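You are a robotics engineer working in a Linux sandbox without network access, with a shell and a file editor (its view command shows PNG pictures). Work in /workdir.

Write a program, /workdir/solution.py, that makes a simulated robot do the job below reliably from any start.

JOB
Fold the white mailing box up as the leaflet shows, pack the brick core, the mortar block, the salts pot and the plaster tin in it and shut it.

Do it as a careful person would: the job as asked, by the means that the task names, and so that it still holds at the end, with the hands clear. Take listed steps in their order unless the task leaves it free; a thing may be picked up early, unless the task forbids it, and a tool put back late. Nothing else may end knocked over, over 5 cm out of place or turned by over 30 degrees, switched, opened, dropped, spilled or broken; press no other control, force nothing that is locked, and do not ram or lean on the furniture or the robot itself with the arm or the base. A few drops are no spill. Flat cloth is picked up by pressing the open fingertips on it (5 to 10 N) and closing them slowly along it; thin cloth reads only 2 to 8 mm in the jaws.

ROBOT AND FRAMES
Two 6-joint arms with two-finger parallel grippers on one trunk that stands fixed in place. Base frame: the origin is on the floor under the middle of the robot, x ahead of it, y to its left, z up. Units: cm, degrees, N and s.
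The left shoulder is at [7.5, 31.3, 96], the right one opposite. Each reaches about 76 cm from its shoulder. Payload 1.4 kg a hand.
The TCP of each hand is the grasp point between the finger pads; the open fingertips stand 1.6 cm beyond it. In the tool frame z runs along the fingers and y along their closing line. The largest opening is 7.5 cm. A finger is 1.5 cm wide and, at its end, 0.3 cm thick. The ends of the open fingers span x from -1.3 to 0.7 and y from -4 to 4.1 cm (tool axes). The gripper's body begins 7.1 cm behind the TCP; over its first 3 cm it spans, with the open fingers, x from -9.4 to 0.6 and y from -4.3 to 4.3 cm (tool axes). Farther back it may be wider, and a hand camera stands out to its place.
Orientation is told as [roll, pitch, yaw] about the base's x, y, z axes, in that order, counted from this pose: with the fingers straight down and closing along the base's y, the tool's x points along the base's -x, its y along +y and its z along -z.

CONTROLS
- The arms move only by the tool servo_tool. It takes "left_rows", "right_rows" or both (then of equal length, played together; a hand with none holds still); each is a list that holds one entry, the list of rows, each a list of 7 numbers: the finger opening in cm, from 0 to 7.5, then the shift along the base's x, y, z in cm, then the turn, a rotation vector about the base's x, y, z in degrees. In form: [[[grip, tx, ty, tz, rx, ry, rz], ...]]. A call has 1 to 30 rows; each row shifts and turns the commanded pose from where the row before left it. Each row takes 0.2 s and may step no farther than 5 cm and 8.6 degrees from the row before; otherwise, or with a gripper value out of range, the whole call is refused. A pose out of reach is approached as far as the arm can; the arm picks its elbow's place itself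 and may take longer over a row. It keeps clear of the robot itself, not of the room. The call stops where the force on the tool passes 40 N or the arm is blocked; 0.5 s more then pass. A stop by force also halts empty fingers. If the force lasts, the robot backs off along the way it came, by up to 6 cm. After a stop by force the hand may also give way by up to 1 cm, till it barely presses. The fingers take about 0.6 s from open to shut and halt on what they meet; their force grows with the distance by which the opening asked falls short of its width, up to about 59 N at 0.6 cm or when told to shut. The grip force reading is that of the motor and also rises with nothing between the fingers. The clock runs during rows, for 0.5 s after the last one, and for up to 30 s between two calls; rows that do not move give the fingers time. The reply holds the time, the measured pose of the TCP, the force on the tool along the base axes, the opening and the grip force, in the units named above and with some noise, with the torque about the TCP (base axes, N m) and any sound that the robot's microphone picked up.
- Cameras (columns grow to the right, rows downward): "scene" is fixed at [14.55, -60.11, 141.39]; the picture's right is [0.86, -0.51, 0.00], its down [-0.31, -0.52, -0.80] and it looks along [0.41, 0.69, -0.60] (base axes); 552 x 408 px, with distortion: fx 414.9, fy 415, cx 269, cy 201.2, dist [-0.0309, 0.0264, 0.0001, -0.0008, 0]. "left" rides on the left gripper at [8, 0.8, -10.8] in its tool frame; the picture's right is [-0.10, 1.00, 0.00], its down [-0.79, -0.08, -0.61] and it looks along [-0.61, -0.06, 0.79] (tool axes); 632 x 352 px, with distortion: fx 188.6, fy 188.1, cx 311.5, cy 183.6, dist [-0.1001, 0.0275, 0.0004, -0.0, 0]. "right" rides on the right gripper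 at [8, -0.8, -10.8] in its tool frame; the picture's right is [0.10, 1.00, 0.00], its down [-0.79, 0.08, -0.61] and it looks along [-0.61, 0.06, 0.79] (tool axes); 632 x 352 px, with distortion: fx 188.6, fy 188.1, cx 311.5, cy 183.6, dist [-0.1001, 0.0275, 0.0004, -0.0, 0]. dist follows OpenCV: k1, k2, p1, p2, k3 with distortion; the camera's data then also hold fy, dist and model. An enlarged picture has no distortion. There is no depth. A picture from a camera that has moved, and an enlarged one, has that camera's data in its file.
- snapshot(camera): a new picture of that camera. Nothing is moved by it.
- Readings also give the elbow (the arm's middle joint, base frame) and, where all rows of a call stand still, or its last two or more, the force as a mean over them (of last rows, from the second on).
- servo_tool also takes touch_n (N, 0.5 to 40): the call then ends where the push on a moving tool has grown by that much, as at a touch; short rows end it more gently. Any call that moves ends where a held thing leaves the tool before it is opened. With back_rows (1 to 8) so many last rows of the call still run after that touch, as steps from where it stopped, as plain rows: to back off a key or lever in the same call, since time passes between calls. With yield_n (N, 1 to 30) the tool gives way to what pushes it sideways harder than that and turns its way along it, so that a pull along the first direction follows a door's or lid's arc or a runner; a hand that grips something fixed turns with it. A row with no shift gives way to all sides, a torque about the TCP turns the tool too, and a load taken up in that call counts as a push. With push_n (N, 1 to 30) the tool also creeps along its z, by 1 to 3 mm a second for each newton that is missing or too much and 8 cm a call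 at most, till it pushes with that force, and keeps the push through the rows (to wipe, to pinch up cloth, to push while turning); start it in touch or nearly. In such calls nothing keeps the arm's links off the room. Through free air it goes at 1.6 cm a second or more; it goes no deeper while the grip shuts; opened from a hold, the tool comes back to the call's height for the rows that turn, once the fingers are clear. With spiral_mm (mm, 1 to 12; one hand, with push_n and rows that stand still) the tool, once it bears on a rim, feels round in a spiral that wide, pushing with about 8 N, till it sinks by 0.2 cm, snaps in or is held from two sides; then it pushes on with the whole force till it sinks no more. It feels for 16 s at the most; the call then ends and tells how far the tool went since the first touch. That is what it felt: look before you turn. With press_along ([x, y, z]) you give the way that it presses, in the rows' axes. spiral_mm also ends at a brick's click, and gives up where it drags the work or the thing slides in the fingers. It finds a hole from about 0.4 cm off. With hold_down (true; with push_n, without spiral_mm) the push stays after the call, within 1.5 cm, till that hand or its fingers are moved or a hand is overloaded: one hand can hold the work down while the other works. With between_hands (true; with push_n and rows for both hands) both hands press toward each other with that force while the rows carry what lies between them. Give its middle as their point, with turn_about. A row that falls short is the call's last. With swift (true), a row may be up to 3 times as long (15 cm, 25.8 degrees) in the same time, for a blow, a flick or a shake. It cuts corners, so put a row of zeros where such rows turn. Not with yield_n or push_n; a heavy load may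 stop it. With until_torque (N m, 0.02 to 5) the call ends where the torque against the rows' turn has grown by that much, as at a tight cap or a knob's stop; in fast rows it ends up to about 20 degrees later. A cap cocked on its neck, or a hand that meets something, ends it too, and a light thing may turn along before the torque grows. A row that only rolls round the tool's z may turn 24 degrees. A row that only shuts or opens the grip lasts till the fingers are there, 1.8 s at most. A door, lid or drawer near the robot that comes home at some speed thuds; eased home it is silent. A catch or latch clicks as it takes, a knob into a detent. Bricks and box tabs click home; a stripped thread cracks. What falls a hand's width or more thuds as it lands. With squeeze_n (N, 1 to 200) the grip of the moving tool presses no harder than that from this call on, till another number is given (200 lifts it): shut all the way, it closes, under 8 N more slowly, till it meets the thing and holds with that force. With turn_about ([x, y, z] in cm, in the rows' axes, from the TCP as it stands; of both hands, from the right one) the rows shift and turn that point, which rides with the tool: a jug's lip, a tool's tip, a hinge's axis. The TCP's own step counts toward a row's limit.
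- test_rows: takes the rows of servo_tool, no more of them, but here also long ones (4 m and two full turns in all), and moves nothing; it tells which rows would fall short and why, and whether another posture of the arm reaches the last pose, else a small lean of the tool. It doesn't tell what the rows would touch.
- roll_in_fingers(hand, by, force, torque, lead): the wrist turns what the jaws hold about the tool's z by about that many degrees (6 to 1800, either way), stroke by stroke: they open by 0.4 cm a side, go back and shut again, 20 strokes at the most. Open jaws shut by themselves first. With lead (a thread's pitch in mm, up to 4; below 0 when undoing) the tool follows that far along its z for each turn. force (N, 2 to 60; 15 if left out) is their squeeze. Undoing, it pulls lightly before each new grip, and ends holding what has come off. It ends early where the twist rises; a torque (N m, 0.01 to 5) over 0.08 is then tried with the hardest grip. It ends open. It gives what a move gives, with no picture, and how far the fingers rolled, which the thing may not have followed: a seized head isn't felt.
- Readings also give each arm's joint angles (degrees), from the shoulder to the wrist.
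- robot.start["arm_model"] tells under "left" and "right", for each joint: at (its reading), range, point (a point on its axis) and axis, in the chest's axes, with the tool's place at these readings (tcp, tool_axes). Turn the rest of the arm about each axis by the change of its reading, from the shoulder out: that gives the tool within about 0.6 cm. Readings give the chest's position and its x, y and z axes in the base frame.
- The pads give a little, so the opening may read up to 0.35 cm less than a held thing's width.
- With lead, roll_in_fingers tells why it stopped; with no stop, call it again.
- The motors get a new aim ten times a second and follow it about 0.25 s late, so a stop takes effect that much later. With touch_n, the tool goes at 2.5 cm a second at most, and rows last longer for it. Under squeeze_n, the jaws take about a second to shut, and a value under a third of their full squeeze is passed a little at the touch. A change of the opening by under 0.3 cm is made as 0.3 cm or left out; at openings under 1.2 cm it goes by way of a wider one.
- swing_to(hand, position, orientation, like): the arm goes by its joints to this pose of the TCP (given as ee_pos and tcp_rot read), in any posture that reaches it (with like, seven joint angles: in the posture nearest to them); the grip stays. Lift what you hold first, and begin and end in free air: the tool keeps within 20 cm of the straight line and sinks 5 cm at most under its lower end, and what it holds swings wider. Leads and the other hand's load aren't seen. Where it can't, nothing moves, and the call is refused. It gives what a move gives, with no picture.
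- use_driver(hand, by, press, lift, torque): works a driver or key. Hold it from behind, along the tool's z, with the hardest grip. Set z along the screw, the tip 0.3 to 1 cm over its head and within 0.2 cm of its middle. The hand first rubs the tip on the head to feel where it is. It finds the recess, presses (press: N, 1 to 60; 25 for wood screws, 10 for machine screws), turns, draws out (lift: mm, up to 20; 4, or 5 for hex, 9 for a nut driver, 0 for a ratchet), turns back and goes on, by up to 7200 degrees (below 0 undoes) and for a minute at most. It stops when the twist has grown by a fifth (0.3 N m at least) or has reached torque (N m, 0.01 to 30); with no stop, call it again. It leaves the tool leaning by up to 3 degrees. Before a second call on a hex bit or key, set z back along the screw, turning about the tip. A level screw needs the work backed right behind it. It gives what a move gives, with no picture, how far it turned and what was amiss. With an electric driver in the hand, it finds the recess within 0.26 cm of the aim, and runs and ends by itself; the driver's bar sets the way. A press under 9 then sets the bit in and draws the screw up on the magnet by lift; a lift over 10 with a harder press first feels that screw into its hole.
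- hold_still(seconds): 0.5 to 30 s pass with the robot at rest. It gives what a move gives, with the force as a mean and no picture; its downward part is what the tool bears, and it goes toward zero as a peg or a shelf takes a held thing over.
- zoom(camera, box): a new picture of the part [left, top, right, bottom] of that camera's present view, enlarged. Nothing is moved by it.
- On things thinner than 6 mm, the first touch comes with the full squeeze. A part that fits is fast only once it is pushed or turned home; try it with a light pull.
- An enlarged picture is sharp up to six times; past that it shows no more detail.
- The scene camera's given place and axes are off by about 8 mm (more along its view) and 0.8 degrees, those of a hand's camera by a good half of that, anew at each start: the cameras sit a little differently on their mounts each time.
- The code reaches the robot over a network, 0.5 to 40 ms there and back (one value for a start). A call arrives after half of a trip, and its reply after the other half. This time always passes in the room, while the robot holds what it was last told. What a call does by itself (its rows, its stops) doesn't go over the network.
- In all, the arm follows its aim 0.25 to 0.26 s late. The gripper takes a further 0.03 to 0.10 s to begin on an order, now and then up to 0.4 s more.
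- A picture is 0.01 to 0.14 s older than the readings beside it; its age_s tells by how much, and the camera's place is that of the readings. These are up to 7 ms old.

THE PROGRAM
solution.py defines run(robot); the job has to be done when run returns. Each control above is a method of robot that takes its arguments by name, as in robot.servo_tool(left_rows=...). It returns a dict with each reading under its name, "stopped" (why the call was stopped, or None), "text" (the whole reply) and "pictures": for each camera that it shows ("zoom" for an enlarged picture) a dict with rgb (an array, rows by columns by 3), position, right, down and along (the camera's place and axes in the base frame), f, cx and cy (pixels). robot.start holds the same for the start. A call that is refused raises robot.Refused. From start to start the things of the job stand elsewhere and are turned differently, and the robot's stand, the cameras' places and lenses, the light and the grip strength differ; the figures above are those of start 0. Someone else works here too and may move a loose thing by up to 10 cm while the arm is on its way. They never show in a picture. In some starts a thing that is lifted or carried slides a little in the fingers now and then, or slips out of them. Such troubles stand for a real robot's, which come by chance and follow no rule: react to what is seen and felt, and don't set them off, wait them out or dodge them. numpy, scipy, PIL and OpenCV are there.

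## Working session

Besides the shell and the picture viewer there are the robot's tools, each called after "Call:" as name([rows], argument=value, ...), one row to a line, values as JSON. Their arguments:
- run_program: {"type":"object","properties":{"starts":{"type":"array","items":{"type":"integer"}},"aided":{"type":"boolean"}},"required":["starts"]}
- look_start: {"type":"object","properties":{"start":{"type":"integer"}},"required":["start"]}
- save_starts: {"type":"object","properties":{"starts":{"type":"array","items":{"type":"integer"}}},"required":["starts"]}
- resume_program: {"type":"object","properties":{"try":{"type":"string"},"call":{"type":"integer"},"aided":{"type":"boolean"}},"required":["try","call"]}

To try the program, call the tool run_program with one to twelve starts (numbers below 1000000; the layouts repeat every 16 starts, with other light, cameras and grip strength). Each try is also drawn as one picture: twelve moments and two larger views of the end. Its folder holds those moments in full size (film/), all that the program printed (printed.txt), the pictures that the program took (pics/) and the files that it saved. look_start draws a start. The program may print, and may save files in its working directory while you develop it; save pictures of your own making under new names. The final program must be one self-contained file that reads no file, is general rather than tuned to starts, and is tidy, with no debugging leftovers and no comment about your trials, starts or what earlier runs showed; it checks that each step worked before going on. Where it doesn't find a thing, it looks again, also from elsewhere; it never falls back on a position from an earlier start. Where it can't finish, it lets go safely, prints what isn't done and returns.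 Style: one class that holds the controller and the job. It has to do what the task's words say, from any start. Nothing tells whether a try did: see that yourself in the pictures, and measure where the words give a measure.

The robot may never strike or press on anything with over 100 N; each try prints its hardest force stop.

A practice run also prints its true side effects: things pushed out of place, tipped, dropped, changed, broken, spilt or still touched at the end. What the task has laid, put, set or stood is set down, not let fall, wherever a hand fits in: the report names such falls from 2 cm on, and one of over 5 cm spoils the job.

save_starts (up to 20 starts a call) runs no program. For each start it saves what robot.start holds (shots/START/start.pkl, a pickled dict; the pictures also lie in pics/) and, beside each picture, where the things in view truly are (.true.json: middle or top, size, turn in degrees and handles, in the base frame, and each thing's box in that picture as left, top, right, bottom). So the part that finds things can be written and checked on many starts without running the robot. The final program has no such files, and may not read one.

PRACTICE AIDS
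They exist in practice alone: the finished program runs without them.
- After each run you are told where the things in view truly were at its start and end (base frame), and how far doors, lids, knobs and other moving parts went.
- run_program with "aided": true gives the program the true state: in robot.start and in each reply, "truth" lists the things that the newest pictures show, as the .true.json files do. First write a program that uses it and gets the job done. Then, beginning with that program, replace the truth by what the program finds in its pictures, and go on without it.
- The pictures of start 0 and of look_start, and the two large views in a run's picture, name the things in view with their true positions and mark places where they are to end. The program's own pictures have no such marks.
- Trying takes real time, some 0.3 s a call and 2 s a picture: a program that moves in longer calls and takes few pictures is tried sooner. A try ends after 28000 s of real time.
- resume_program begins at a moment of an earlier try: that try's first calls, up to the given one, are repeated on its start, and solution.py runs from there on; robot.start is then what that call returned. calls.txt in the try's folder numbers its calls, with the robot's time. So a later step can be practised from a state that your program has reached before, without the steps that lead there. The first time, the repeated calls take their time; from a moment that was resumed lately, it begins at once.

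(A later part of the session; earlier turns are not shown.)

```bash
cd /workdir && ls && wc -l src/*.py && cat src/a_head.py
```

```text
__pycache__
ed.py
exp.py
fake.py
fc2.py
fc3.py
fitcam.py
fitcol.py
fitkin.py
fo.py
fr.py
kin.py
lay.py
main.py
mk.sh
mont.py
old_closing.txt
old_d_job.txt
old_stroking.txt
ov.py
pics
plan.py
recs.py
runs
sec.py
shots
solution.py
src
src_059
start0
study.py
summ.sh
t1.py
t_fit.py
vis.py
wr.py
x_pry.py
  344 src/a_head.py
  377 src/b_ctrl.py
  149 src/c_see.py
  335 src/d_ways.py
  352 src/e_job.py
  133 src/z_dev.py
 1690 total
"""Folds the white mailing box, packs the four samples in it and shuts it.

One model holds the flat-pack box (a tree of hinged panels) and the errors of
both arms and all cameras. It is fitted to the card's outline in the pictures
after every step. Each step is a family of hand paths, from which a search
picks the one that keeps farthest from all limits and obstacles.

Units are cm, degrees and N. On the flat card, u runs across the side walls
and v towards the lid.
"""
from collections import namedtuple

import cv2
import numpy as np
from scipy.ndimage import map_coordinates
from scipy.spatial.transform import Rotation

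HANDS = ("left", "right")
OTHER = {"left": "right", "right": "left"}
X, Y, UP = np.eye(3)
NONE = np.zeros(3)
TABLE = 74.0


# ---------------------------------------------------------------- geometry

def vec(*parts):
    return np.stack(np.broadcast_arrays(*parts), -1).astype(float)


def times(amount, direction):
    return np.asarray(amount, float)[..., None] * direction


def dot(a, b):
    return np.einsum("...i,...i->...", a, b)


def length(v):
    return np.sqrt(dot(v, v))


def unit(v):
    return v / (length(v)[..., None] + 1e-12)


def sin(angle):
    return np.sin(np.radians(angle))


def cos(angle):
    return np.cos(np.radians(angle))


def atan(y, x):
    return np.degrees(np.arctan2(y, x))


def turn(axis, angle=1.0):
    """Rotation matrices for the rotation vectors axis * angle."""
    w = np.radians(times(angle, np.asarray(axis, float)))
    return Rotation.from_rotvec(w.reshape(-1, 3)).as_matrix().reshape(w.shape + (3,))


def rotvec(R):
    w = Rotation.from_matrix(R.reshape(-1, 3, 3)).as_rotvec()
    return np.degrees(w).reshape(R.shape[:-1])


def apply(R, v):
    return np.einsum("...ij,...j->...i", R, v)


def inverse(R):
    return np.swapaxes(R, -1, -2)


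def axes(x, y, z):
    return np.stack(np.broadcast_arrays(x, y, z), -1)


# ---------------------------------------------------------------- the arms

DOWN = np.diag([-1.0, 1.0, -1.0])
MOUNT = {"left": np.array([6.0, 30.0, 96.0]), "right": np.array([6.0, -30.0, 96.0])}
SHOULDER, UPPER, FORE, CRANK, WRIST, HAND, OFFSET = 2.0, 26.4, 25.23, 13.77, 7.37, 16.65, 4.4
LOWEST = np.array([-148.0, -88.0, 27.0, -88.0, -88.0, -118.0])
HIGHEST = np.array([148.0, 118.0, 175.0, 88.0, 88.0, 118.0])
SERVO_GIVE = np.degrees(0.01 / np.array([80, 80, 80, 10, 10, 10]))  # degrees per N cm
LINK_GIVE = np.array([0, 0.0007, 0.0014, 0.004, 0.0055, 0])
FRICTION = np.array([0.3, 0.78, 0.55, 0.45, 0.5, 0.4])  # how far a joint trails its aim
TIP = 1.6
OPEN = 7.5


def arm_links(hand, q):
    """Origins and axes of upper arm, forearm, wrist and tool, and the joints' points and axes."""
    swing, lift, elbow, pitch, yaw, roll = np.moveaxis(q, -1, 0)
    out = vec(cos(swing), sin(swing), 0)
    side = np.cross(UP, out)
    upper, fore, wrist, across = (
        times(sin(a), out) + times(cos(a), UP)
        for a in (lift, lift + elbow - CRANK, lift + elbow + pitch, lift + elbow + pitch - 90))
    at_shoulder = MOUNT[hand] + SHOULDER * out
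    at_elbow = at_shoulder + UPPER * upper
    at_wrist = at_elbow + FORE * fore
    at_hand = at_wrist + WRIST * wrist
    z = times(cos(yaw), wrist) + times(sin(yaw), side)
    x = times(-cos(roll), across) + times(sin(roll), np.cross(across, z))
    origins = np.stack([at_shoulder, at_elbow, at_wrist, at_hand + HAND * z + OFFSET * x], -2)
    frames = [axes(a, side, np.cross(a, side)) for a in (upper, fore, wrist)]
    frames = np.stack(frames + [axes(x, np.cross(z, x), z)], -3)
    points = np.stack([MOUNT[hand] + 0 * out, at_shoulder, at_elbow, at_wrist, at_hand, at_hand], -2)
    return origins, frames, points, np.stack([UP + 0 * out, side, side, side, across, z], -2)


def tool_pose(hand, q):
    origins, frames = arm_links(hand, q)[:2]
    return origins[..., 3, :], frames[..., 3, :, :]


def arm_joints(hand, p, R):
    """Joint angles for a tool pose. Beyond reach, the elbow angle runs past straight."""
    x, z = R[..., 0], R[..., 2]
    at_hand = p - HAND * z - OFFSET * x - MOUNT[hand]
    swing = atan(at_hand[..., 1], at_hand[..., 0])
    out = vec(cos(swing), sin(swing), 0)
    lean = atan(dot(z, out), -z[..., 2])
    yaw = np.degrees(np.arcsin(np.clip(dot(z, np.cross(UP, out)), -1, 1)))
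    across = times(cos(lean), out) + times(sin(lean), UP)
    roll = atan(dot(x, np.cross(across, z)), -dot(x, across))
    ahead = dot(at_hand, out) - SHOULDER - WRIST * sin(lean)
    above = at_hand[..., 2] + WRIST * cos(lean)
    span = np.hypot(ahead, above)
    bend = np.degrees(np.arccos(np.clip((span ** 2 - UPPER ** 2 - FORE ** 2) / (2 * UPPER * FORE), -1, 1)))
    lift = atan(ahead, above) - atan(FORE * sin(bend), UPPER + FORE * cos(bend))
    elbow = bend + CRANK - 3 * np.maximum(span - UPPER - FORE, 0)
    return vec(swing, lift, elbow, 180 - lean - lift - elbow, yaw, roll)


def joint_load(hand, q, force):
    """Joint torques with which the fingertips push with this force."""
    origins, frames, points, hinges = arm_links(hand, q)
    tip = origins[..., 3, :] + TIP * frames[..., 3, :, 2]
    return dot(np.cross(hinges, tip[..., None, :] - points), force[..., None, :])


def own_weight(hand, q):
    """Torques that the arm's weight puts on its joints 2 to 5, in about N m."""
    origins, _, points, hinges = arm_links(hand, q)
    ends = np.concatenate([points[..., 1:5, :], origins[..., 3:, :]], -2)
    centres = (ends[..., :-1, :] + ends[..., 1:, :]) / 2
    masses = np.triu(np.tile([0.14, 0.1, 0.08, 0.07], (4, 1)))
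    levers = masses @ centres - masses.sum(1)[:, None] * points[..., 1:5, :]
    return dot(np.cross(levers, -UP), hinges[..., 1:5, :])


def trunk_room(points):
    """How far points are from the robot's platform and trunk."""
    x, y, z = np.moveaxis(points, -1, 0)
    beyond = np.array([[x - 16.1, np.maximum(z - 88, 79.5 - z)], [x - 9, np.abs(y) - 9]])
    return (np.hypot(*np.maximum(beyond, 0).swapaxes(0, 1)) + np.minimum(beyond.max(1), 0)).min(0)


def arm_balls():
    """Balls that fill the arm: link, x, y, z, radius and the way that they move as the jaws open."""
    rods = [(0, (6, 0, 0), (26, 0, 0), 4.6, 4), (1, (1, 0, 6), (26, 0, -1), 3.7, 7),
            (2, (1.7, 0, -2.3), (7.2, 0, 6.6), 3.5, 3), (2, (0, -1.8, 0.4), (0, 1.8, 0.4), 3.4, 2),
            (3, (-4.4, 0, -17), (-4.4, 0, -11), 3.0, 3), (3, (4, 0, -11.5), (9.3, 0, -11.9), 1.9, 3)]
    rods += [(3, (x, -4.8, -8.2), (x, 4.8, -8.2), 1.5, 5) for x in (-8.2, -4.4, -0.6)]
    balls = [(link, *at, r, 0) for link, a, b, r, n in rods for at in np.linspace(a, b, n)]
    slices = [(-5.8, -8.4, 1.2, 4), (-4, -5.4, 0.9, 4), (-2.6, -4.0, 0.62, 4), (-1.4, -3.0, 0.42, 4),
              (-0.3, -2.1, 0.28, 3), (0.6, -1.35, 0.2, 3), (1.45, -0.5, 0.15, 2)]
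    balls += [(3, x, jaw * r, z, r, jaw) for z, heel, r, n in slices
              for x in np.linspace(0.65 - r, heel, n) for jaw in (1, -1)]
    return np.array(balls)


BALLS = arm_balls()
LINK, RADIUS = BALLS[:, 0].astype(int), BALLS[:, 4]
FROM_TIP = np.where(LINK == 3, np.minimum(TIP - BALLS[:, 3], 14), 14)
CAMERA_BALLS = (LINK == 3) & (BALLS[:, 1] > 3)
BULK = (RADIUS > 0.8) | (FROM_TIP < 0.5)

# A pose of one hand, the force that it is to push with, its speed in cm a
# row, the state of the box with the panels that the fingers may touch, a
# direction in which it doesn't matter where the fingertips come to lie, and
# whether the pose stays where it is if the box is moved.
Way = namedtuple("Way", "p R gap force step box touch loose fixed", defaults=(0.0, NONE, 3.0, None, (), NONE, False))
MOST_LAG = 9.3  # a hand that trails its command by more counts as blocked


# ---------------------------------------------------------------- the box

HALF = 0.14  # of the card's thickness
Panel = namedtuple("Panel", "parent hinge outward outline")


def box_panels():
    def whole(half):
        return half + [(-u, v) for u, v in half[::-1]]

    panels = {
        "base": Panel(None, (0, 0), (0, 1), whole([(10.15, -7.67), (10.15, 7.67)])),
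        "front": Panel("base", (0, -7.67), (0, -1), whole([(10.25, -13.15), (10.25, -7.67)])),
        "top": Panel("front", (0, -13.15), (0, -1), whole([(9.83, -13.78), (9.85, -13.15)])),
        "inner": Panel("top", (0, -13.78), (0, -1), whole(
            [(3.85, -19.1), (4.1, -19.4), (7.1, -19.4), (7.35, -19.1), (9.55, -19.1), (9.83, -13.78)])),
        "back": Panel("base", (0, 7.67), (0, 1), whole([(10.15, 7.67), (10.15, 13.17)])),
        "lid": Panel("back", (0, 13.17), (0, 1), whole([(9.77, 13.17), (9.77, 27.46)])),
        "flap": Panel("lid", (0, 27.46), (0, 1), whole([(9.2, 27.46), (8.05, 32.25)])),
    }
    for tag, s in (("+", 1), ("-", -1)):
        wall = [(10.15, -7.4), (15.62, -7.4), (15.62, 7.3), (10.15, 7.3)]
        ear = [(10.5, 7.3), (15.41, 7.3), (15.41, 11.3), (14.42, 13.3), (10.5, 13.3)]
        wing = [(9.77, 13.8), (10.6, 14), (11.5, 14.55), (12.5, 15.65), (13.5, 17.15),
                (14.35, 18.95), (14.35, 25.05), (9.77, 26.85)]
        panels["side" + tag] = Panel("base", (10.15 * s, 0), (s, 0), [(u * s, v) for u, v in wall])
        panels["wing" + tag] = Panel("lid", (9.77 * s, 22), (s, 0), [(u * s, v) for u, v in wing])
        for end, t in (("front", -1), ("back", 1)):
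            panels[end + " ear" + tag] = Panel("side" + tag, (12.95 * s, 7.3 * t), (0, t),
                                               [(u * s, v * t) for u, v in ear])
    return panels


PANELS = box_panels()
NAMES = list(PANELS)
CARD = range(len(NAMES))
# The state of the box: x, y, z, two small tilts, its heading and then each crease's angle.
CREASE = {name: 6 + k for k, name in enumerate(NAMES)}


def box_frames(box):
    """Axes and origin of each panel: they map a point of the flat card into the room."""
    placed = {None: (turn(UP, box[5]) @ turn([box[3], box[4], 0]), box[:3])}
    for name, panel in PANELS.items():
        R, origin = placed[panel.parent]
        hinge = np.array([*panel.hinge, 0])
        fold = turn(np.cross([*panel.outward, 0], UP), box[CREASE[name]])
        placed[name] = R @ fold, origin + R @ (hinge - fold @ hinge)
    return np.array([placed[n][0] for n in NAMES]), np.array([placed[n][1] for n in NAMES])


def card_tables():
    """Points along all panel edges, a map of the flat card, and which crease moves which panel."""
    points, outward, owner = [], [], []
    chart = np.full((600, 400), -1, np.int16)
    for k in CARD:
        corners = np.array(PANELS[NAMES[k]].outline)
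        cv2.fillPoly(chart, [np.int32(np.round((corners + (20, 24)) * 10))], k)
        for a, b in zip(corners, np.roll(corners, -1, 0)):
            normal = unit(np.cross([*(b - a), 0], UP))
            normal *= np.sign(normal[:2] @ (a + b - 2 * corners.mean(0)))
            count = int(length(b - a) / 0.45)
            for i in range(count):
                points.append([*(a + (b - a) * (i + 0.5) / count), 0])
                outward.append(normal)
                owner.append(k)
    moves = np.eye(len(NAMES), dtype=bool)
    for k, name in enumerate(NAMES):
        if PANELS[name].parent:
            moves[k] |= moves[NAMES.index(PANELS[name].parent)]
    return np.array(points), np.array(outward), np.array(owner), chart, moves


EDGE_POINTS, EDGE_OUTWARD, EDGE_OWNER, CHART, MOVES = card_tables()
BOUNDS = {k: (np.array([*np.min(PANELS[NAMES[k]].outline, 0), -HALF]),
              np.array([*np.max(PANELS[NAMES[k]].outline, 0), HALF])) for k in CARD}

# The samples' widths and heights, and places for them on the box's floor.
SIZES = {"brick core": (4.4, 2.9), "mortar block": (4.0, 2.8), "salts pot": (4.4, 3.0), "plaster tin": (5.2, 2.6)}
SPOTS = np.array([(-5.8, 3.0), (-2.2, -1.8), (2.2, 3.0), (5.8, -1.8)])

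# The estimated state. Of an arm: joint offsets, its mount, the sag of its links, its camera's mount.
ARM = {"left": slice(0, 22), "right": slice(22, 44)}
SCENE, BOX = slice(44, 50), slice(50, 56 + len(NAMES))
ARM_MEAN = [0] * 10 + [-0.6, 0] + [0.06, 0.2, 0.6, 0.9] + [0] * 6
ARM_SPREAD = [2.5] * 6 + [0.5] * 6 + [0.15, 0.25, 0.6, 0.6] + [0.35] * 3 + [0.5] * 3


# ---------------------------------------------------------------- cameras

CELL = 0.5
FLOOR_PLAN = vec(*np.mgrid[10:95:CELL, -70:70:CELL], TABLE)  # the part of the table that is searched


def project(picture, position, R, points):
    """Pixels of points for a camera at this pose. Points far off its axis get a pixel outside."""
    local = (points - position) @ R
    ahead = local[..., 2] > 0.42 * length(local)
    depth = np.where(ahead, local[..., 2], 1e3)
    x, y = local[..., 0] / depth, local[..., 1] / depth
    k1, k2, p1, p2, k3 = picture.get("dist", np.zeros(5))
    r2 = x * x + y * y
    scale = 1 + r2 * (k1 + r2 * (k2 + r2 * k3))
    column = picture["cx"] + picture["f"] * (x * scale + 2 * p1 * x * y + p2 * (r2 + 2 * x * x))
    row = picture["cy"] + picture.get("fy", picture["f"]) * (y * scale + p1 * (r2 + 2 * y * y) + 2 * p2 * x * y)
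    return np.where(ahead[..., None], vec(column, row), -1e4)


def sample(image, pixels):
    return map_coordinates(image, [pixels[..., 1], pixels[..., 0]], order=1, cval=np.nan)


def stated_pose(picture):
    R = axes(picture["right"], picture["down"], picture["along"])
    return np.asarray(picture["position"], float), Rotation.from_matrix(R).as_matrix()


def cast(frames, eye, rays):
    """The panel that each ray meets first (-1 for none) and how far away."""
    met, nearest = np.full(rays.shape[:-1], -1), np.full(rays.shape[:-1], np.inf)
    for k in CARD:
        start, along = (eye - frames[1][k]) @ frames[0][k], rays @ frames[0][k]
        far = -start[2] / (along[..., 2] + 1e-12)
        at = np.clip(np.round((start[:2] + times(far, along[..., :2]) + (20, 24)) * 10), 0, (399, 599)).astype(int)
        hit = (CHART[at[..., 1], at[..., 0]] == k) & (far > 0) & (far < nearest)
        met[hit], nearest[hit] = k, far[hit]
    return met, nearest


def unease(slack):
    """Below 1 while there is room to spare, and rising steeply when there is none."""
    short = np.minimum(slack, 0)
    return np.exp(-np.maximum(slack, 0)) - short + short ** 2 / 2


def slid(box, shift, angle):
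    """The rotation and the offset that take points along as the box is shifted and turned on the table."""
    R = turn(UP, angle)
    return R, box[:3] + shift - apply(R, box[:3])


# A way to do a step: its cost, its hands with their families and settings, and how the box is slid first.
Plan = namedtuple("Plan", "cost roles settings slide")


class Setback(Exception):
    """A step went wrong in a way that a new look and a new try may mend."""


class Unfinished(Exception):
    """The job can't be finished."""
```

```bash
cd /workdir && cat src/b_ctrl.py
```

```text
class BoxPacker:
    """Moves the arms, keeps track of the box and does the job."""

    def __init__(self, robot):
        self.robot = robot
        self.reading = robot.start
        self.random = np.random.default_rng(0)
        self.state = np.zeros(BOX.stop)
        self.state[:44] = ARM_MEAN * 2
        self.state[BOX][:3] = 45, 0, TABLE + HALF
        self.spread = np.diag(np.square(ARM_SPREAD * 2 + [0.8] * 6 + [0.01] * (6 + len(NAMES))))
        self.aim, self.lead, self.now, self.camera_mount = {}, {}, {}, {}
        self.retreat = {hand: [] for hand in HANDS}
        self.held = {hand: None for hand in HANDS}
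        self.places, self.headings, self.packed = {}, {}, {}
        self.to_leaflet = np.full(FLOOR_PLAN.shape[:2], 50.0)
        self.nearest, self.load = 0.0, None
        self.clicks = 0
        for hand in HANDS:
            p, R = self.read_pose(hand)
            eye, view = stated_pose(robot.start["pictures"][hand])
            self.camera_mount[hand] = R.T @ (eye - p), R.T @ view
            self.take_up(hand, p, R)

    # ------------------------------------------------------------ arm model

    def read_pose(self, hand):
        R = Rotation.from_euler("xyz", self.reading[hand + "_tcp_rot"], degrees=True).as_matrix()
        return np.array(self.reading[hand + "_ee_pos"], float), R @ DOWN

    def read_joints(self, hand):
        return arm_joints(hand, *self.read_pose(hand))

    def joint_error(self, hand, q, errors):
        sag = np.zeros(np.broadcast_shapes(q.shape, errors[..., :6].shape))
        sag[..., 1:5] = errors[..., 12:16] * own_weight(hand, q)
        return errors[..., :6] + sag

    def true_links(self, hand, q, errors=None):
        """Where the links really are when the joints read q."""
        errors = self.state[ARM[hand]] if errors is None else errors
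        origins, frames = arm_links(hand, q + self.joint_error(hand, q, errors))[:2]
        tilt = turn(errors[..., None, 9:12])
        return apply(tilt, origins - MOUNT[hand]) + MOUNT[hand] + errors[..., None, 6:9], tilt @ frames

    def true_pose(self, hand, q=None, errors=None):
        origins, frames = self.true_links(hand, self.read_joints(hand) if q is None else q, errors)
        return origins[..., 3, :], frames[..., 3, :, :]

    def joints_for(self, hand, p, R, force=NONE):
        """The readings at which the tool truly has this pose, and the aim that adds the force."""
        errors = self.state[ARM[hand]]
        untilt = turn(-errors[9:12])
        q = arm_joints(hand, apply(untilt, p - errors[6:9] - MOUNT[hand]) + MOUNT[hand], untilt @ R)
        load = joint_load(hand, q, force)
        q = q - self.joint_error(hand, q - errors[:6], errors) + LINK_GIVE * load
        return q, q + SERVO_GIVE * load

    @staticmethod
    def balls(links, gap, which=slice(None)):
        origins, frames = links[:2]
        local = BALLS[which, 1:4] + times(times(gap, BALLS[which, 5] / 2), Y)
        return origins[..., LINK[which], :] + apply(frames[..., LINK[which], :, :], local)

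    # ------------------------------------------------------------ moving

    def take_up(self, hand, p, R):
        """Start counting from this commanded pose."""
        self.aim[hand] = p, R
        self.lead[hand] = np.zeros(6)
        gap = min(self.reading[hand + "_finger_gap"], OPEN)
        self.now[hand] = Way(*self.true_pose(hand, arm_joints(hand, p, R)), gap)
        self.retreat[hand] = []

    def send(self, aims, **options):
        """Play (joint aim, opening) rows for one or both hands."""
        count = max(len(rows) for rows in aims.values())
        played = {hand: [] for hand in aims}
        for i in range(count):
            steps = {}
            for hand, rows in aims.items():
                q, gap = rows[min(i, len(rows) - 1)]
                (p0, R0), (p1, R1) = self.aim[hand], tool_pose(hand, q)
                self.aim[hand] = p1, R1
                steps[hand] = float(np.clip(gap, 0, OPEN)), p1 - p0, rotvec(R1 @ R0.T)
            parts = int(max(max(length(d) / 4.95, length(w) / 8.55) for _, d, w in steps.values())) + 1
            for hand, (gap, d, w) in steps.items():
                played[hand] += [[gap, *(d / parts).tolist(), *(w / parts).tolist()]] * parts
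        for first in range(0, len(played[hand]), 30):
            self.reading = self.robot.servo_tool(
                **{hand + "_rows": [rows[first:first + 30]] for hand, rows in played.items()}, **options)
            self.clicks += self.reading["text"].count("click")
            stopped = self.reading["stopped"]
            if stopped:
                meant = {hand: [(arm_joints(hand, *self.aim[hand]), self.now[hand].gap)] for hand in HANDS}
                self.aim = {hand: self.read_pose(hand) for hand in HANDS}
                if "left the tool" in stopped and not any(self.held.values()):
                    return self.send(meant, **options)
            if stopped or "out of reach" in self.reading["text"]:
                self.recover()
                raise Setback("the arm stopped: " + (stopped or "out of reach"))

    def recover(self):
        """After a stop the commanded poses are unknown: let go of the card, rise clear and set them anew."""
        for hand in HANDS:
            gap = np.clip(self.reading[hand + "_finger_gap"], 2.5, OPEN)
            if self.held[hand] in SIZES and self.holds(hand):
                gap = 0
            else:
                self.held[hand] = None
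            p, R = self.read_pose(hand)
            back = unit(UP - R[:, 2]) * np.clip(TABLE + 16 - p[2], 0, 8) / 4
            rows = [[float(gap), 0, 0, 0, 0, 0, 0]] * 3 + [[float(gap), *back.tolist(), 0, 0, 0]] * 4
            self.reading = self.robot.servo_tool(**{hand + "_rows": [rows]})
            p, R = self.read_pose(hand)
            try:
                angles = Rotation.from_matrix(R @ DOWN).as_euler("xyz", degrees=True)
                self.reading = self.robot.swing_to(hand=hand, position=p.tolist(), orientation=angles.tolist(),
                                                   like=list(self.reading[hand + "_joint angles"]))
            except self.robot.Refused:
                pass
            self.take_up(hand, p, R)
            self.now[hand] = self.now[hand]._replace(gap=gap)

    def holds(self, hand):
        return self.reading[hand + "_finger_gap"] > 2

    def with_lead(self, hand, q, aim, gaps):
        """Rows whose aims run ahead of the joints by what friction holds them back."""
        rows = []
        for change, target, gap in zip(np.diff(q, axis=0), aim[1:], gaps[1:]):
            self.lead[hand] = np.clip(self.lead[hand] + 3 * change, -FRICTION, FRICTION)
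            rows.append((target + self.lead[hand], gap))
        return rows

    def follow(self, paths, **options):
        """Take each hand through its ways on straight lines."""
        aims = {}
        for hand, ways in paths.items():
            dense = [self.now[hand]]
            for b in ways:
                a = dense[-1]
                w = rotvec(b.R @ a.R.T)
                count = int(max(length(b.p - a.p) / b.step, length(w) / min(2.5 * b.step + 1.5, 7),
                                length(b.force - a.force) / 3, abs(b.gap - a.gap) / (1.2 * b.step))) + 1
                dense += [Way(a.p + t * (b.p - a.p), turn(w, t) @ a.R, a.gap + t * (b.gap - a.gap),
                              a.force + t * (b.force - a.force)) for t in np.arange(1, count + 1) / count]
            p, R, gaps, force = (np.array([way[i] for way in dense]) for i in range(4))
            aims[hand] = self.with_lead(hand, *self.joints_for(hand, p, R, force), gaps)
            self.now[hand] = ways[-1]
        self.send(aims, **options)

    def miss(self, hand):
        """How far the fingertips are from where they were sent."""
        way, q = self.now[hand], self.read_joints(hand)
        p, R = self.true_pose(hand, q - LINK_GIVE * joint_load(hand, q, way.force))
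        return p + TIP * R[:, 2] - way.p - TIP * way.R[:, 2]

    def felt(self, hand):
        """The force with which the fingertips push, from how far the joints trail their aims."""
        q = self.read_joints(hand)
        trail = (arm_joints(hand, *self.aim[hand]) - self.lead[hand] - q) / FRICTION
        per_newton = joint_load(hand, q, np.eye(3)) * SERVO_GIVE / FRICTION
        return np.linalg.lstsq(per_newton.T, trail, rcond=None)[0]

    def bearable(self, hand, way):
        """The way with as much of its force as the hand can give from where it is."""
        shares = np.linspace(1, 0.3, 15)
        aims = self.joints_for(hand, way.p, way.R, times(shares, way.force))[1]
        lag = length(tool_pose(hand, aims)[0] - self.read_pose(hand)[0])
        return way._replace(force=way.force * shares[np.argmin(np.maximum(lag, MOST_LAG))])

    def settle(self, hand, tolerance=0.12):
        """In free air, nudge the joints that friction has left short."""
        way = self.now[hand]
        q = self.joints_for(hand, way.p, way.R)[0]
        for _ in range(4):
            if length(self.miss(hand)) < tolerance:
                return
            reading = self.read_joints(hand)
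            error, strain = q - reading, arm_joints(hand, *self.aim[hand]) - reading
            push = np.sign(error) * np.clip(strain * np.sign(error), 0.8 * FRICTION, 1.8 * FRICTION)
            self.lead[hand] = np.where(np.abs(error) > 0.06, push, 0.5 * strain)
            self.send({hand: [(q + self.lead[hand], way.gap)] * 2})

    def travel(self, hand, way):
        """Go to a pose in free air, by the joints and round whatever is in the way."""
        start = self.joints_for(hand, self.now[hand].p, self.now[hand].R)[0]
        goal = self.joints_for(hand, way.p, way.R)[0]
        gaps = self.now[hand].gap, way.gap
        t = np.linspace(0, 1, 16)

        def route(bends, t):
            bulges = np.stack([np.sin(np.pi * t) ** 0.8 * (1 - t), np.sin(np.pi * t) ** 0.8 * t], -1)
            return start + times(t, goal - start) + 2 * np.nan_to_num(bulges) @ bends

        def cost(a):
            bends = np.stack(list(a.values()), -1).reshape(-1, 2, 6)
            q = route(bends, t)
            strain, balls = self.strain(hand, q, q, np.interp(t, (0, 1), gaps), [way._replace(box=None, touch=())])
            each = strain + self.crowding(balls, self.present_balls(OTHER[hand]))
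            ends = np.interp(t, (0, 0.2, 0.8, 1), (each[0, 0], 0, 0, each[0, -1]))
            return np.maximum(each - ends, 0).max(1) + 0.002 * length(bends).sum(1)

        ranges = {(i, j): (-r, r) for i in range(2) for j, r in enumerate((25, 35, 35, 40, 40, 30))}
        best = {name: np.zeros(1) for name in ranges}
        if cost(best)[0] > 0.45:
            shrunk = self.random.normal(size=(150, 12)) * np.linspace(0, 15, 150)[:, None]
            worst, best = self.search(cost, ranges, 150, seeds=shrunk)
            if worst > 1.6:
                raise Setback("no free way for the %s hand" % hand)
        bends = np.reshape(list(best.values()), (2, 6))
        fine = np.linspace(0, 1, 60)
        p, R = tool_pose(hand, route(bends, fine))
        rows = np.maximum(length(np.diff(p, axis=0)) / 4.2, length(rotvec(R[1:] @ inverse(R[:-1]))) / 7.5)
        done = np.append(0, np.cumsum(rows + 1e-6))
        count = int(done[-1]) + 1
        marks = np.append(np.arange(count) / count, 1 - np.array([0.45, 0.15, 0]) / count) * done[-1]
        t = np.interp(marks, done, fine)
        q = route(bends, t)
        self.now[hand] = way
        self.send({hand: self.with_lead(hand, q, q, np.interp(t, (0, 1), gaps))})

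    # ------------------------------------------------------------ planning

    @property
    def box(self):
        return self.state[BOX]

    def folded(self, **angles):
        """The state of the box with some creases at other angles."""
        box = self.box.copy()
        for name, angle in angles.items():
            box[CREASE[name]] = angle
        return box

    def present_balls(self, hand):
        way = self.now[hand]
        q, aim = self.joints_for(hand, way.p, way.R, way.force)
        return np.stack([self.balls(links, way.gap, BULK)
                         for links in (self.true_links(hand, q), arm_links(hand, aim))])[:, None, None]

    @staticmethod
    def crowding(a, b):
        """How close the arms come, truly and as the controller sees them."""
        a, b = a.astype(np.float32), b.astype(np.float32)
        square = dot(a, a)[..., :, None] + dot(b, b)[..., None, :] - 2 * a @ inverse(b)
        radius = RADIUS[BULK].astype(np.float32)
        gap = (np.sqrt(np.abs(square)) - radius - radius[:, None]).min((0, -2, -1))
        return unease((gap - 1.2) / 1.2)

    def samples(self):
        """The middle of each sample whose place is known."""
        inside = {name: self.on_card("base", *spot) + 1.4 * UP for name, spot in self.packed.items()}
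        return {**self.places, **inside}

    def leaflet_room(self, points):
        """How far points are from the leaflet, which leans back from its foot."""
        cells = np.clip((points[..., :2] - FLOOR_PLAN[0, 0, :2]) / CELL, 0, np.subtract(FLOOR_PLAN.shape[:2], 1))
        cells = cells.round().astype(int)
        height = points[..., 2] - TABLE
        return np.maximum(self.to_leaflet[cells[..., 0], cells[..., 1]] + 0.2 * height, height - 30)

    def strain(self, hand, q, aim, gap, ways, slide=None):
        """For each candidate and way, how near the arm comes to its limits and to the things."""
        balls = self.balls(self.true_links(hand, q), gap)
        commanded = arm_links(hand, aim)
        aimed = self.balls(commanded, gap, BULK)
        radius = RADIUS + 2.8 * (FROM_TIP < 1) * (self.held[hand] in SIZES)
        margin, scale = 0.15 + 0.05 * FROM_TIP, 0.25 + 0.05 * FROM_TIP
        z = balls[..., 2]
        play = np.minimum(np.minimum(aim, q) - LOWEST, HIGHEST - np.maximum(aim, q)).min(-1)
        total = unease(play / 4 - 0.3) + 4 * np.clip(1.5 - play, 0, 3)
        total += unease((MOST_LAG - length(commanded[0][..., 3, :] - tool_pose(hand, q)[0])) / 1.5)
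        total += unease((trunk_room(aimed) - RADIUS[BULK]).min(-1) / 1.2 - 1)
        total += unease(((z - TABLE - RADIUS - margin) / scale)[..., FROM_TIP > 1.5].min(-1))
        total += unease(((self.leaflet_room(balls) - radius - margin) / scale).min(-1) - 0.5)
        for name, place in self.samples().items():
            beside = np.maximum(length(balls[..., :2] - place[:2]) - 2.6, 0)
            room = (np.hypot(beside, np.maximum(z - place[2] - 1.5, 0)) - radius - margin) / scale
            total += unease(room.min(-1)) * [name not in way.touch for way in ways]
        near = LINK > 0
        points = balls[..., near, :]
        if slide:
            points = (points - slide[1][:, None, None]) @ slide[0][:, None]
        for i, way in enumerate(ways):
            column = slice(None) if len(ways) == 1 else slice(i, i + 1)
            R, origin = box_frames(self.box if way.box is None else way.box)
            slack = 9.0
            for k in CARD:
                low, high = BOUNDS[k]
                if R[k][2, 2] > 0.995 and origin[k][2] < TABLE + 1:
                    continue
                local = (points[:, column] - origin[k]) @ R[k]
                room = (length(local - np.clip(local, low, high)) - (radius + margin)[near]) / scale[near]
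                if NAMES[k] in way.touch:
                    room = room[..., FROM_TIP[near] > 5 + (NAMES[k] in ("top", "inner", "front"))]
                slack = np.minimum(slack, room.min(-1))
            total[:, column] += unease(slack)
        return total, np.stack([balls[..., BULK, :], aimed])

    def judge(self, hand, ways, count, slide=None):
        p, R, gap, force = (np.stack([np.broadcast_to(way[i], (count,) + shape) for way in ways], 1)
                            for i, shape in enumerate([(3,), (3, 3), (), (3,)]))
        if slide:
            fixed = np.array([[way.fixed] for way in ways])
            turned, offset = np.where(fixed[..., None], np.eye(3), slide[0][:, None]), slide[1][:, None] * ~fixed
            p, R, force = apply(turned, p) + offset, turned @ R, apply(turned, force)
        strain, balls = self.strain(hand, *self.joints_for(hand, p, R, force), gap, ways, slide)
        return strain.max(1), balls

    def card_strain(self, box, slide):
        """How near the card comes to the robot and the leaflet, and how far it would push the loose samples."""
        R, origin = (part[EDGE_OWNER[::4]] for part in box_frames(box))
        points = (apply(R, EDGE_POINTS[::4]) + origin) @ inverse(slide[0]) + slide[1][:, None]
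        total = unease(2 * trunk_room(points).min(-1) - 2) + unease(2 * self.leaflet_room(points).min(-1))
        for place in self.places.values():
            total += 0.5 * unease(length(points - place).min(-1) - 2.6)
        return total

    def search(self, cost, ranges, count, rounds=5, seeds=()):
        """The cheapest setting of some parameters, by sampling ever closer round the best ones."""
        low, high = np.array(list(ranges.values()), float).T
        tried = self.random.uniform(low, high, (count, len(low)))
        tried[:len(seeds)] = np.reshape(seeds, (-1, len(low)))
        costs = cost(dict(zip(ranges, tried.T)))
        for i in range(rounds - 1):
            keep = np.argsort(costs)[:max(4, int(24 * 0.1 ** (i / (rounds - 2))))]
            parents = tried[self.random.choice(keep, count)]
            scatter = (high - low) * 0.16 * 0.27 ** (i / (rounds - 2))
            fresh = np.clip(parents + self.random.normal(size=parents.shape) * scatter, low, high)
            tried = np.vstack([tried[keep], fresh])
            costs = np.append(costs[keep], cost(dict(zip(ranges, fresh.T))))
        return costs.min(), dict(zip(ranges, tried[costs.argmin()]))

    def choose(self, roles, may_slide=False, like=None, count=200):
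        """The best plan for {hand: (build, ranges)}. build(settings) gives the ways and a dislike for them."""
        def own(settings, owner):
            return {name: value for (whose, name), value in settings.items() if whose == owner}

        def cost(settings):
            size = len(next(iter(settings.values())))
            total, balls, boxes, moving, slide = 0, [], [self.box], [], None
            if may_slide:
                a = own(settings, "box")
                shift = vec(a["x"], a["y"], 0)
                slide = slid(self.box, shift, a["turn"])
                total = dot(shift, shift) / 200 + (a["turn"] / 35) ** 2
                total = total + self.card_strain(self.box, slid(self.box, shift / 2, a["turn"] / 2))
            for hand, (build, _) in roles.items():
                ways, dislike = build(own(settings, hand))
                if len(ways) > 18:
                    ways = ways[:4] + [ways[i] for i in np.linspace(5, len(ways) - 3, 13).round().astype(int)] + ways[-1:]
                still = len(ways) < 5 and len(balls) > 0
                swept = [ways[-1]._replace(box=box) for box in moving[2:-2:2]] if still else []
                strain, filled = self.judge(hand, ways + swept, size, slide)
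                total = total + strain + dislike
                balls.append(filled[:, :, :len(ways)])
                moving = [way.box for way in ways if way.box is not None]
                boxes += moving[::-3]
            if len(balls) == 2:
                worker, helper = balls
                if not still:
                    total = total + self.crowding(worker, helper).max(1)
                else:
                    total = total + np.maximum(self.crowding(worker, helper[:, :, -1:]).max(1),
                                               self.crowding(worker[:, :, -1:], helper).max(1))
            return total + np.max([self.card_strain(box, slide or slid(box, NONE, [0])) for box in boxes], 0)

        ranges = {(hand, name): span for hand, (_, spans) in roles.items() for name, span in spans.items()}
        if may_slide:
            ranges.update({("box", "x"): (max(self.nearest - self.box[0], -12), 12), ("box", "y"): (-14, 14),
                           ("box", "turn"): (-40, 40)})
        seeds = [[like.settings.get(hand, {}).get(name, 0) for hand, name in ranges]] if like else ()
        worst, best = self.search(cost, ranges, count, 9 if may_slide else 5, seeds)
        return Plan(worst, roles, {hand: own(best, hand) for hand in roles}, own(best, "box"))
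```

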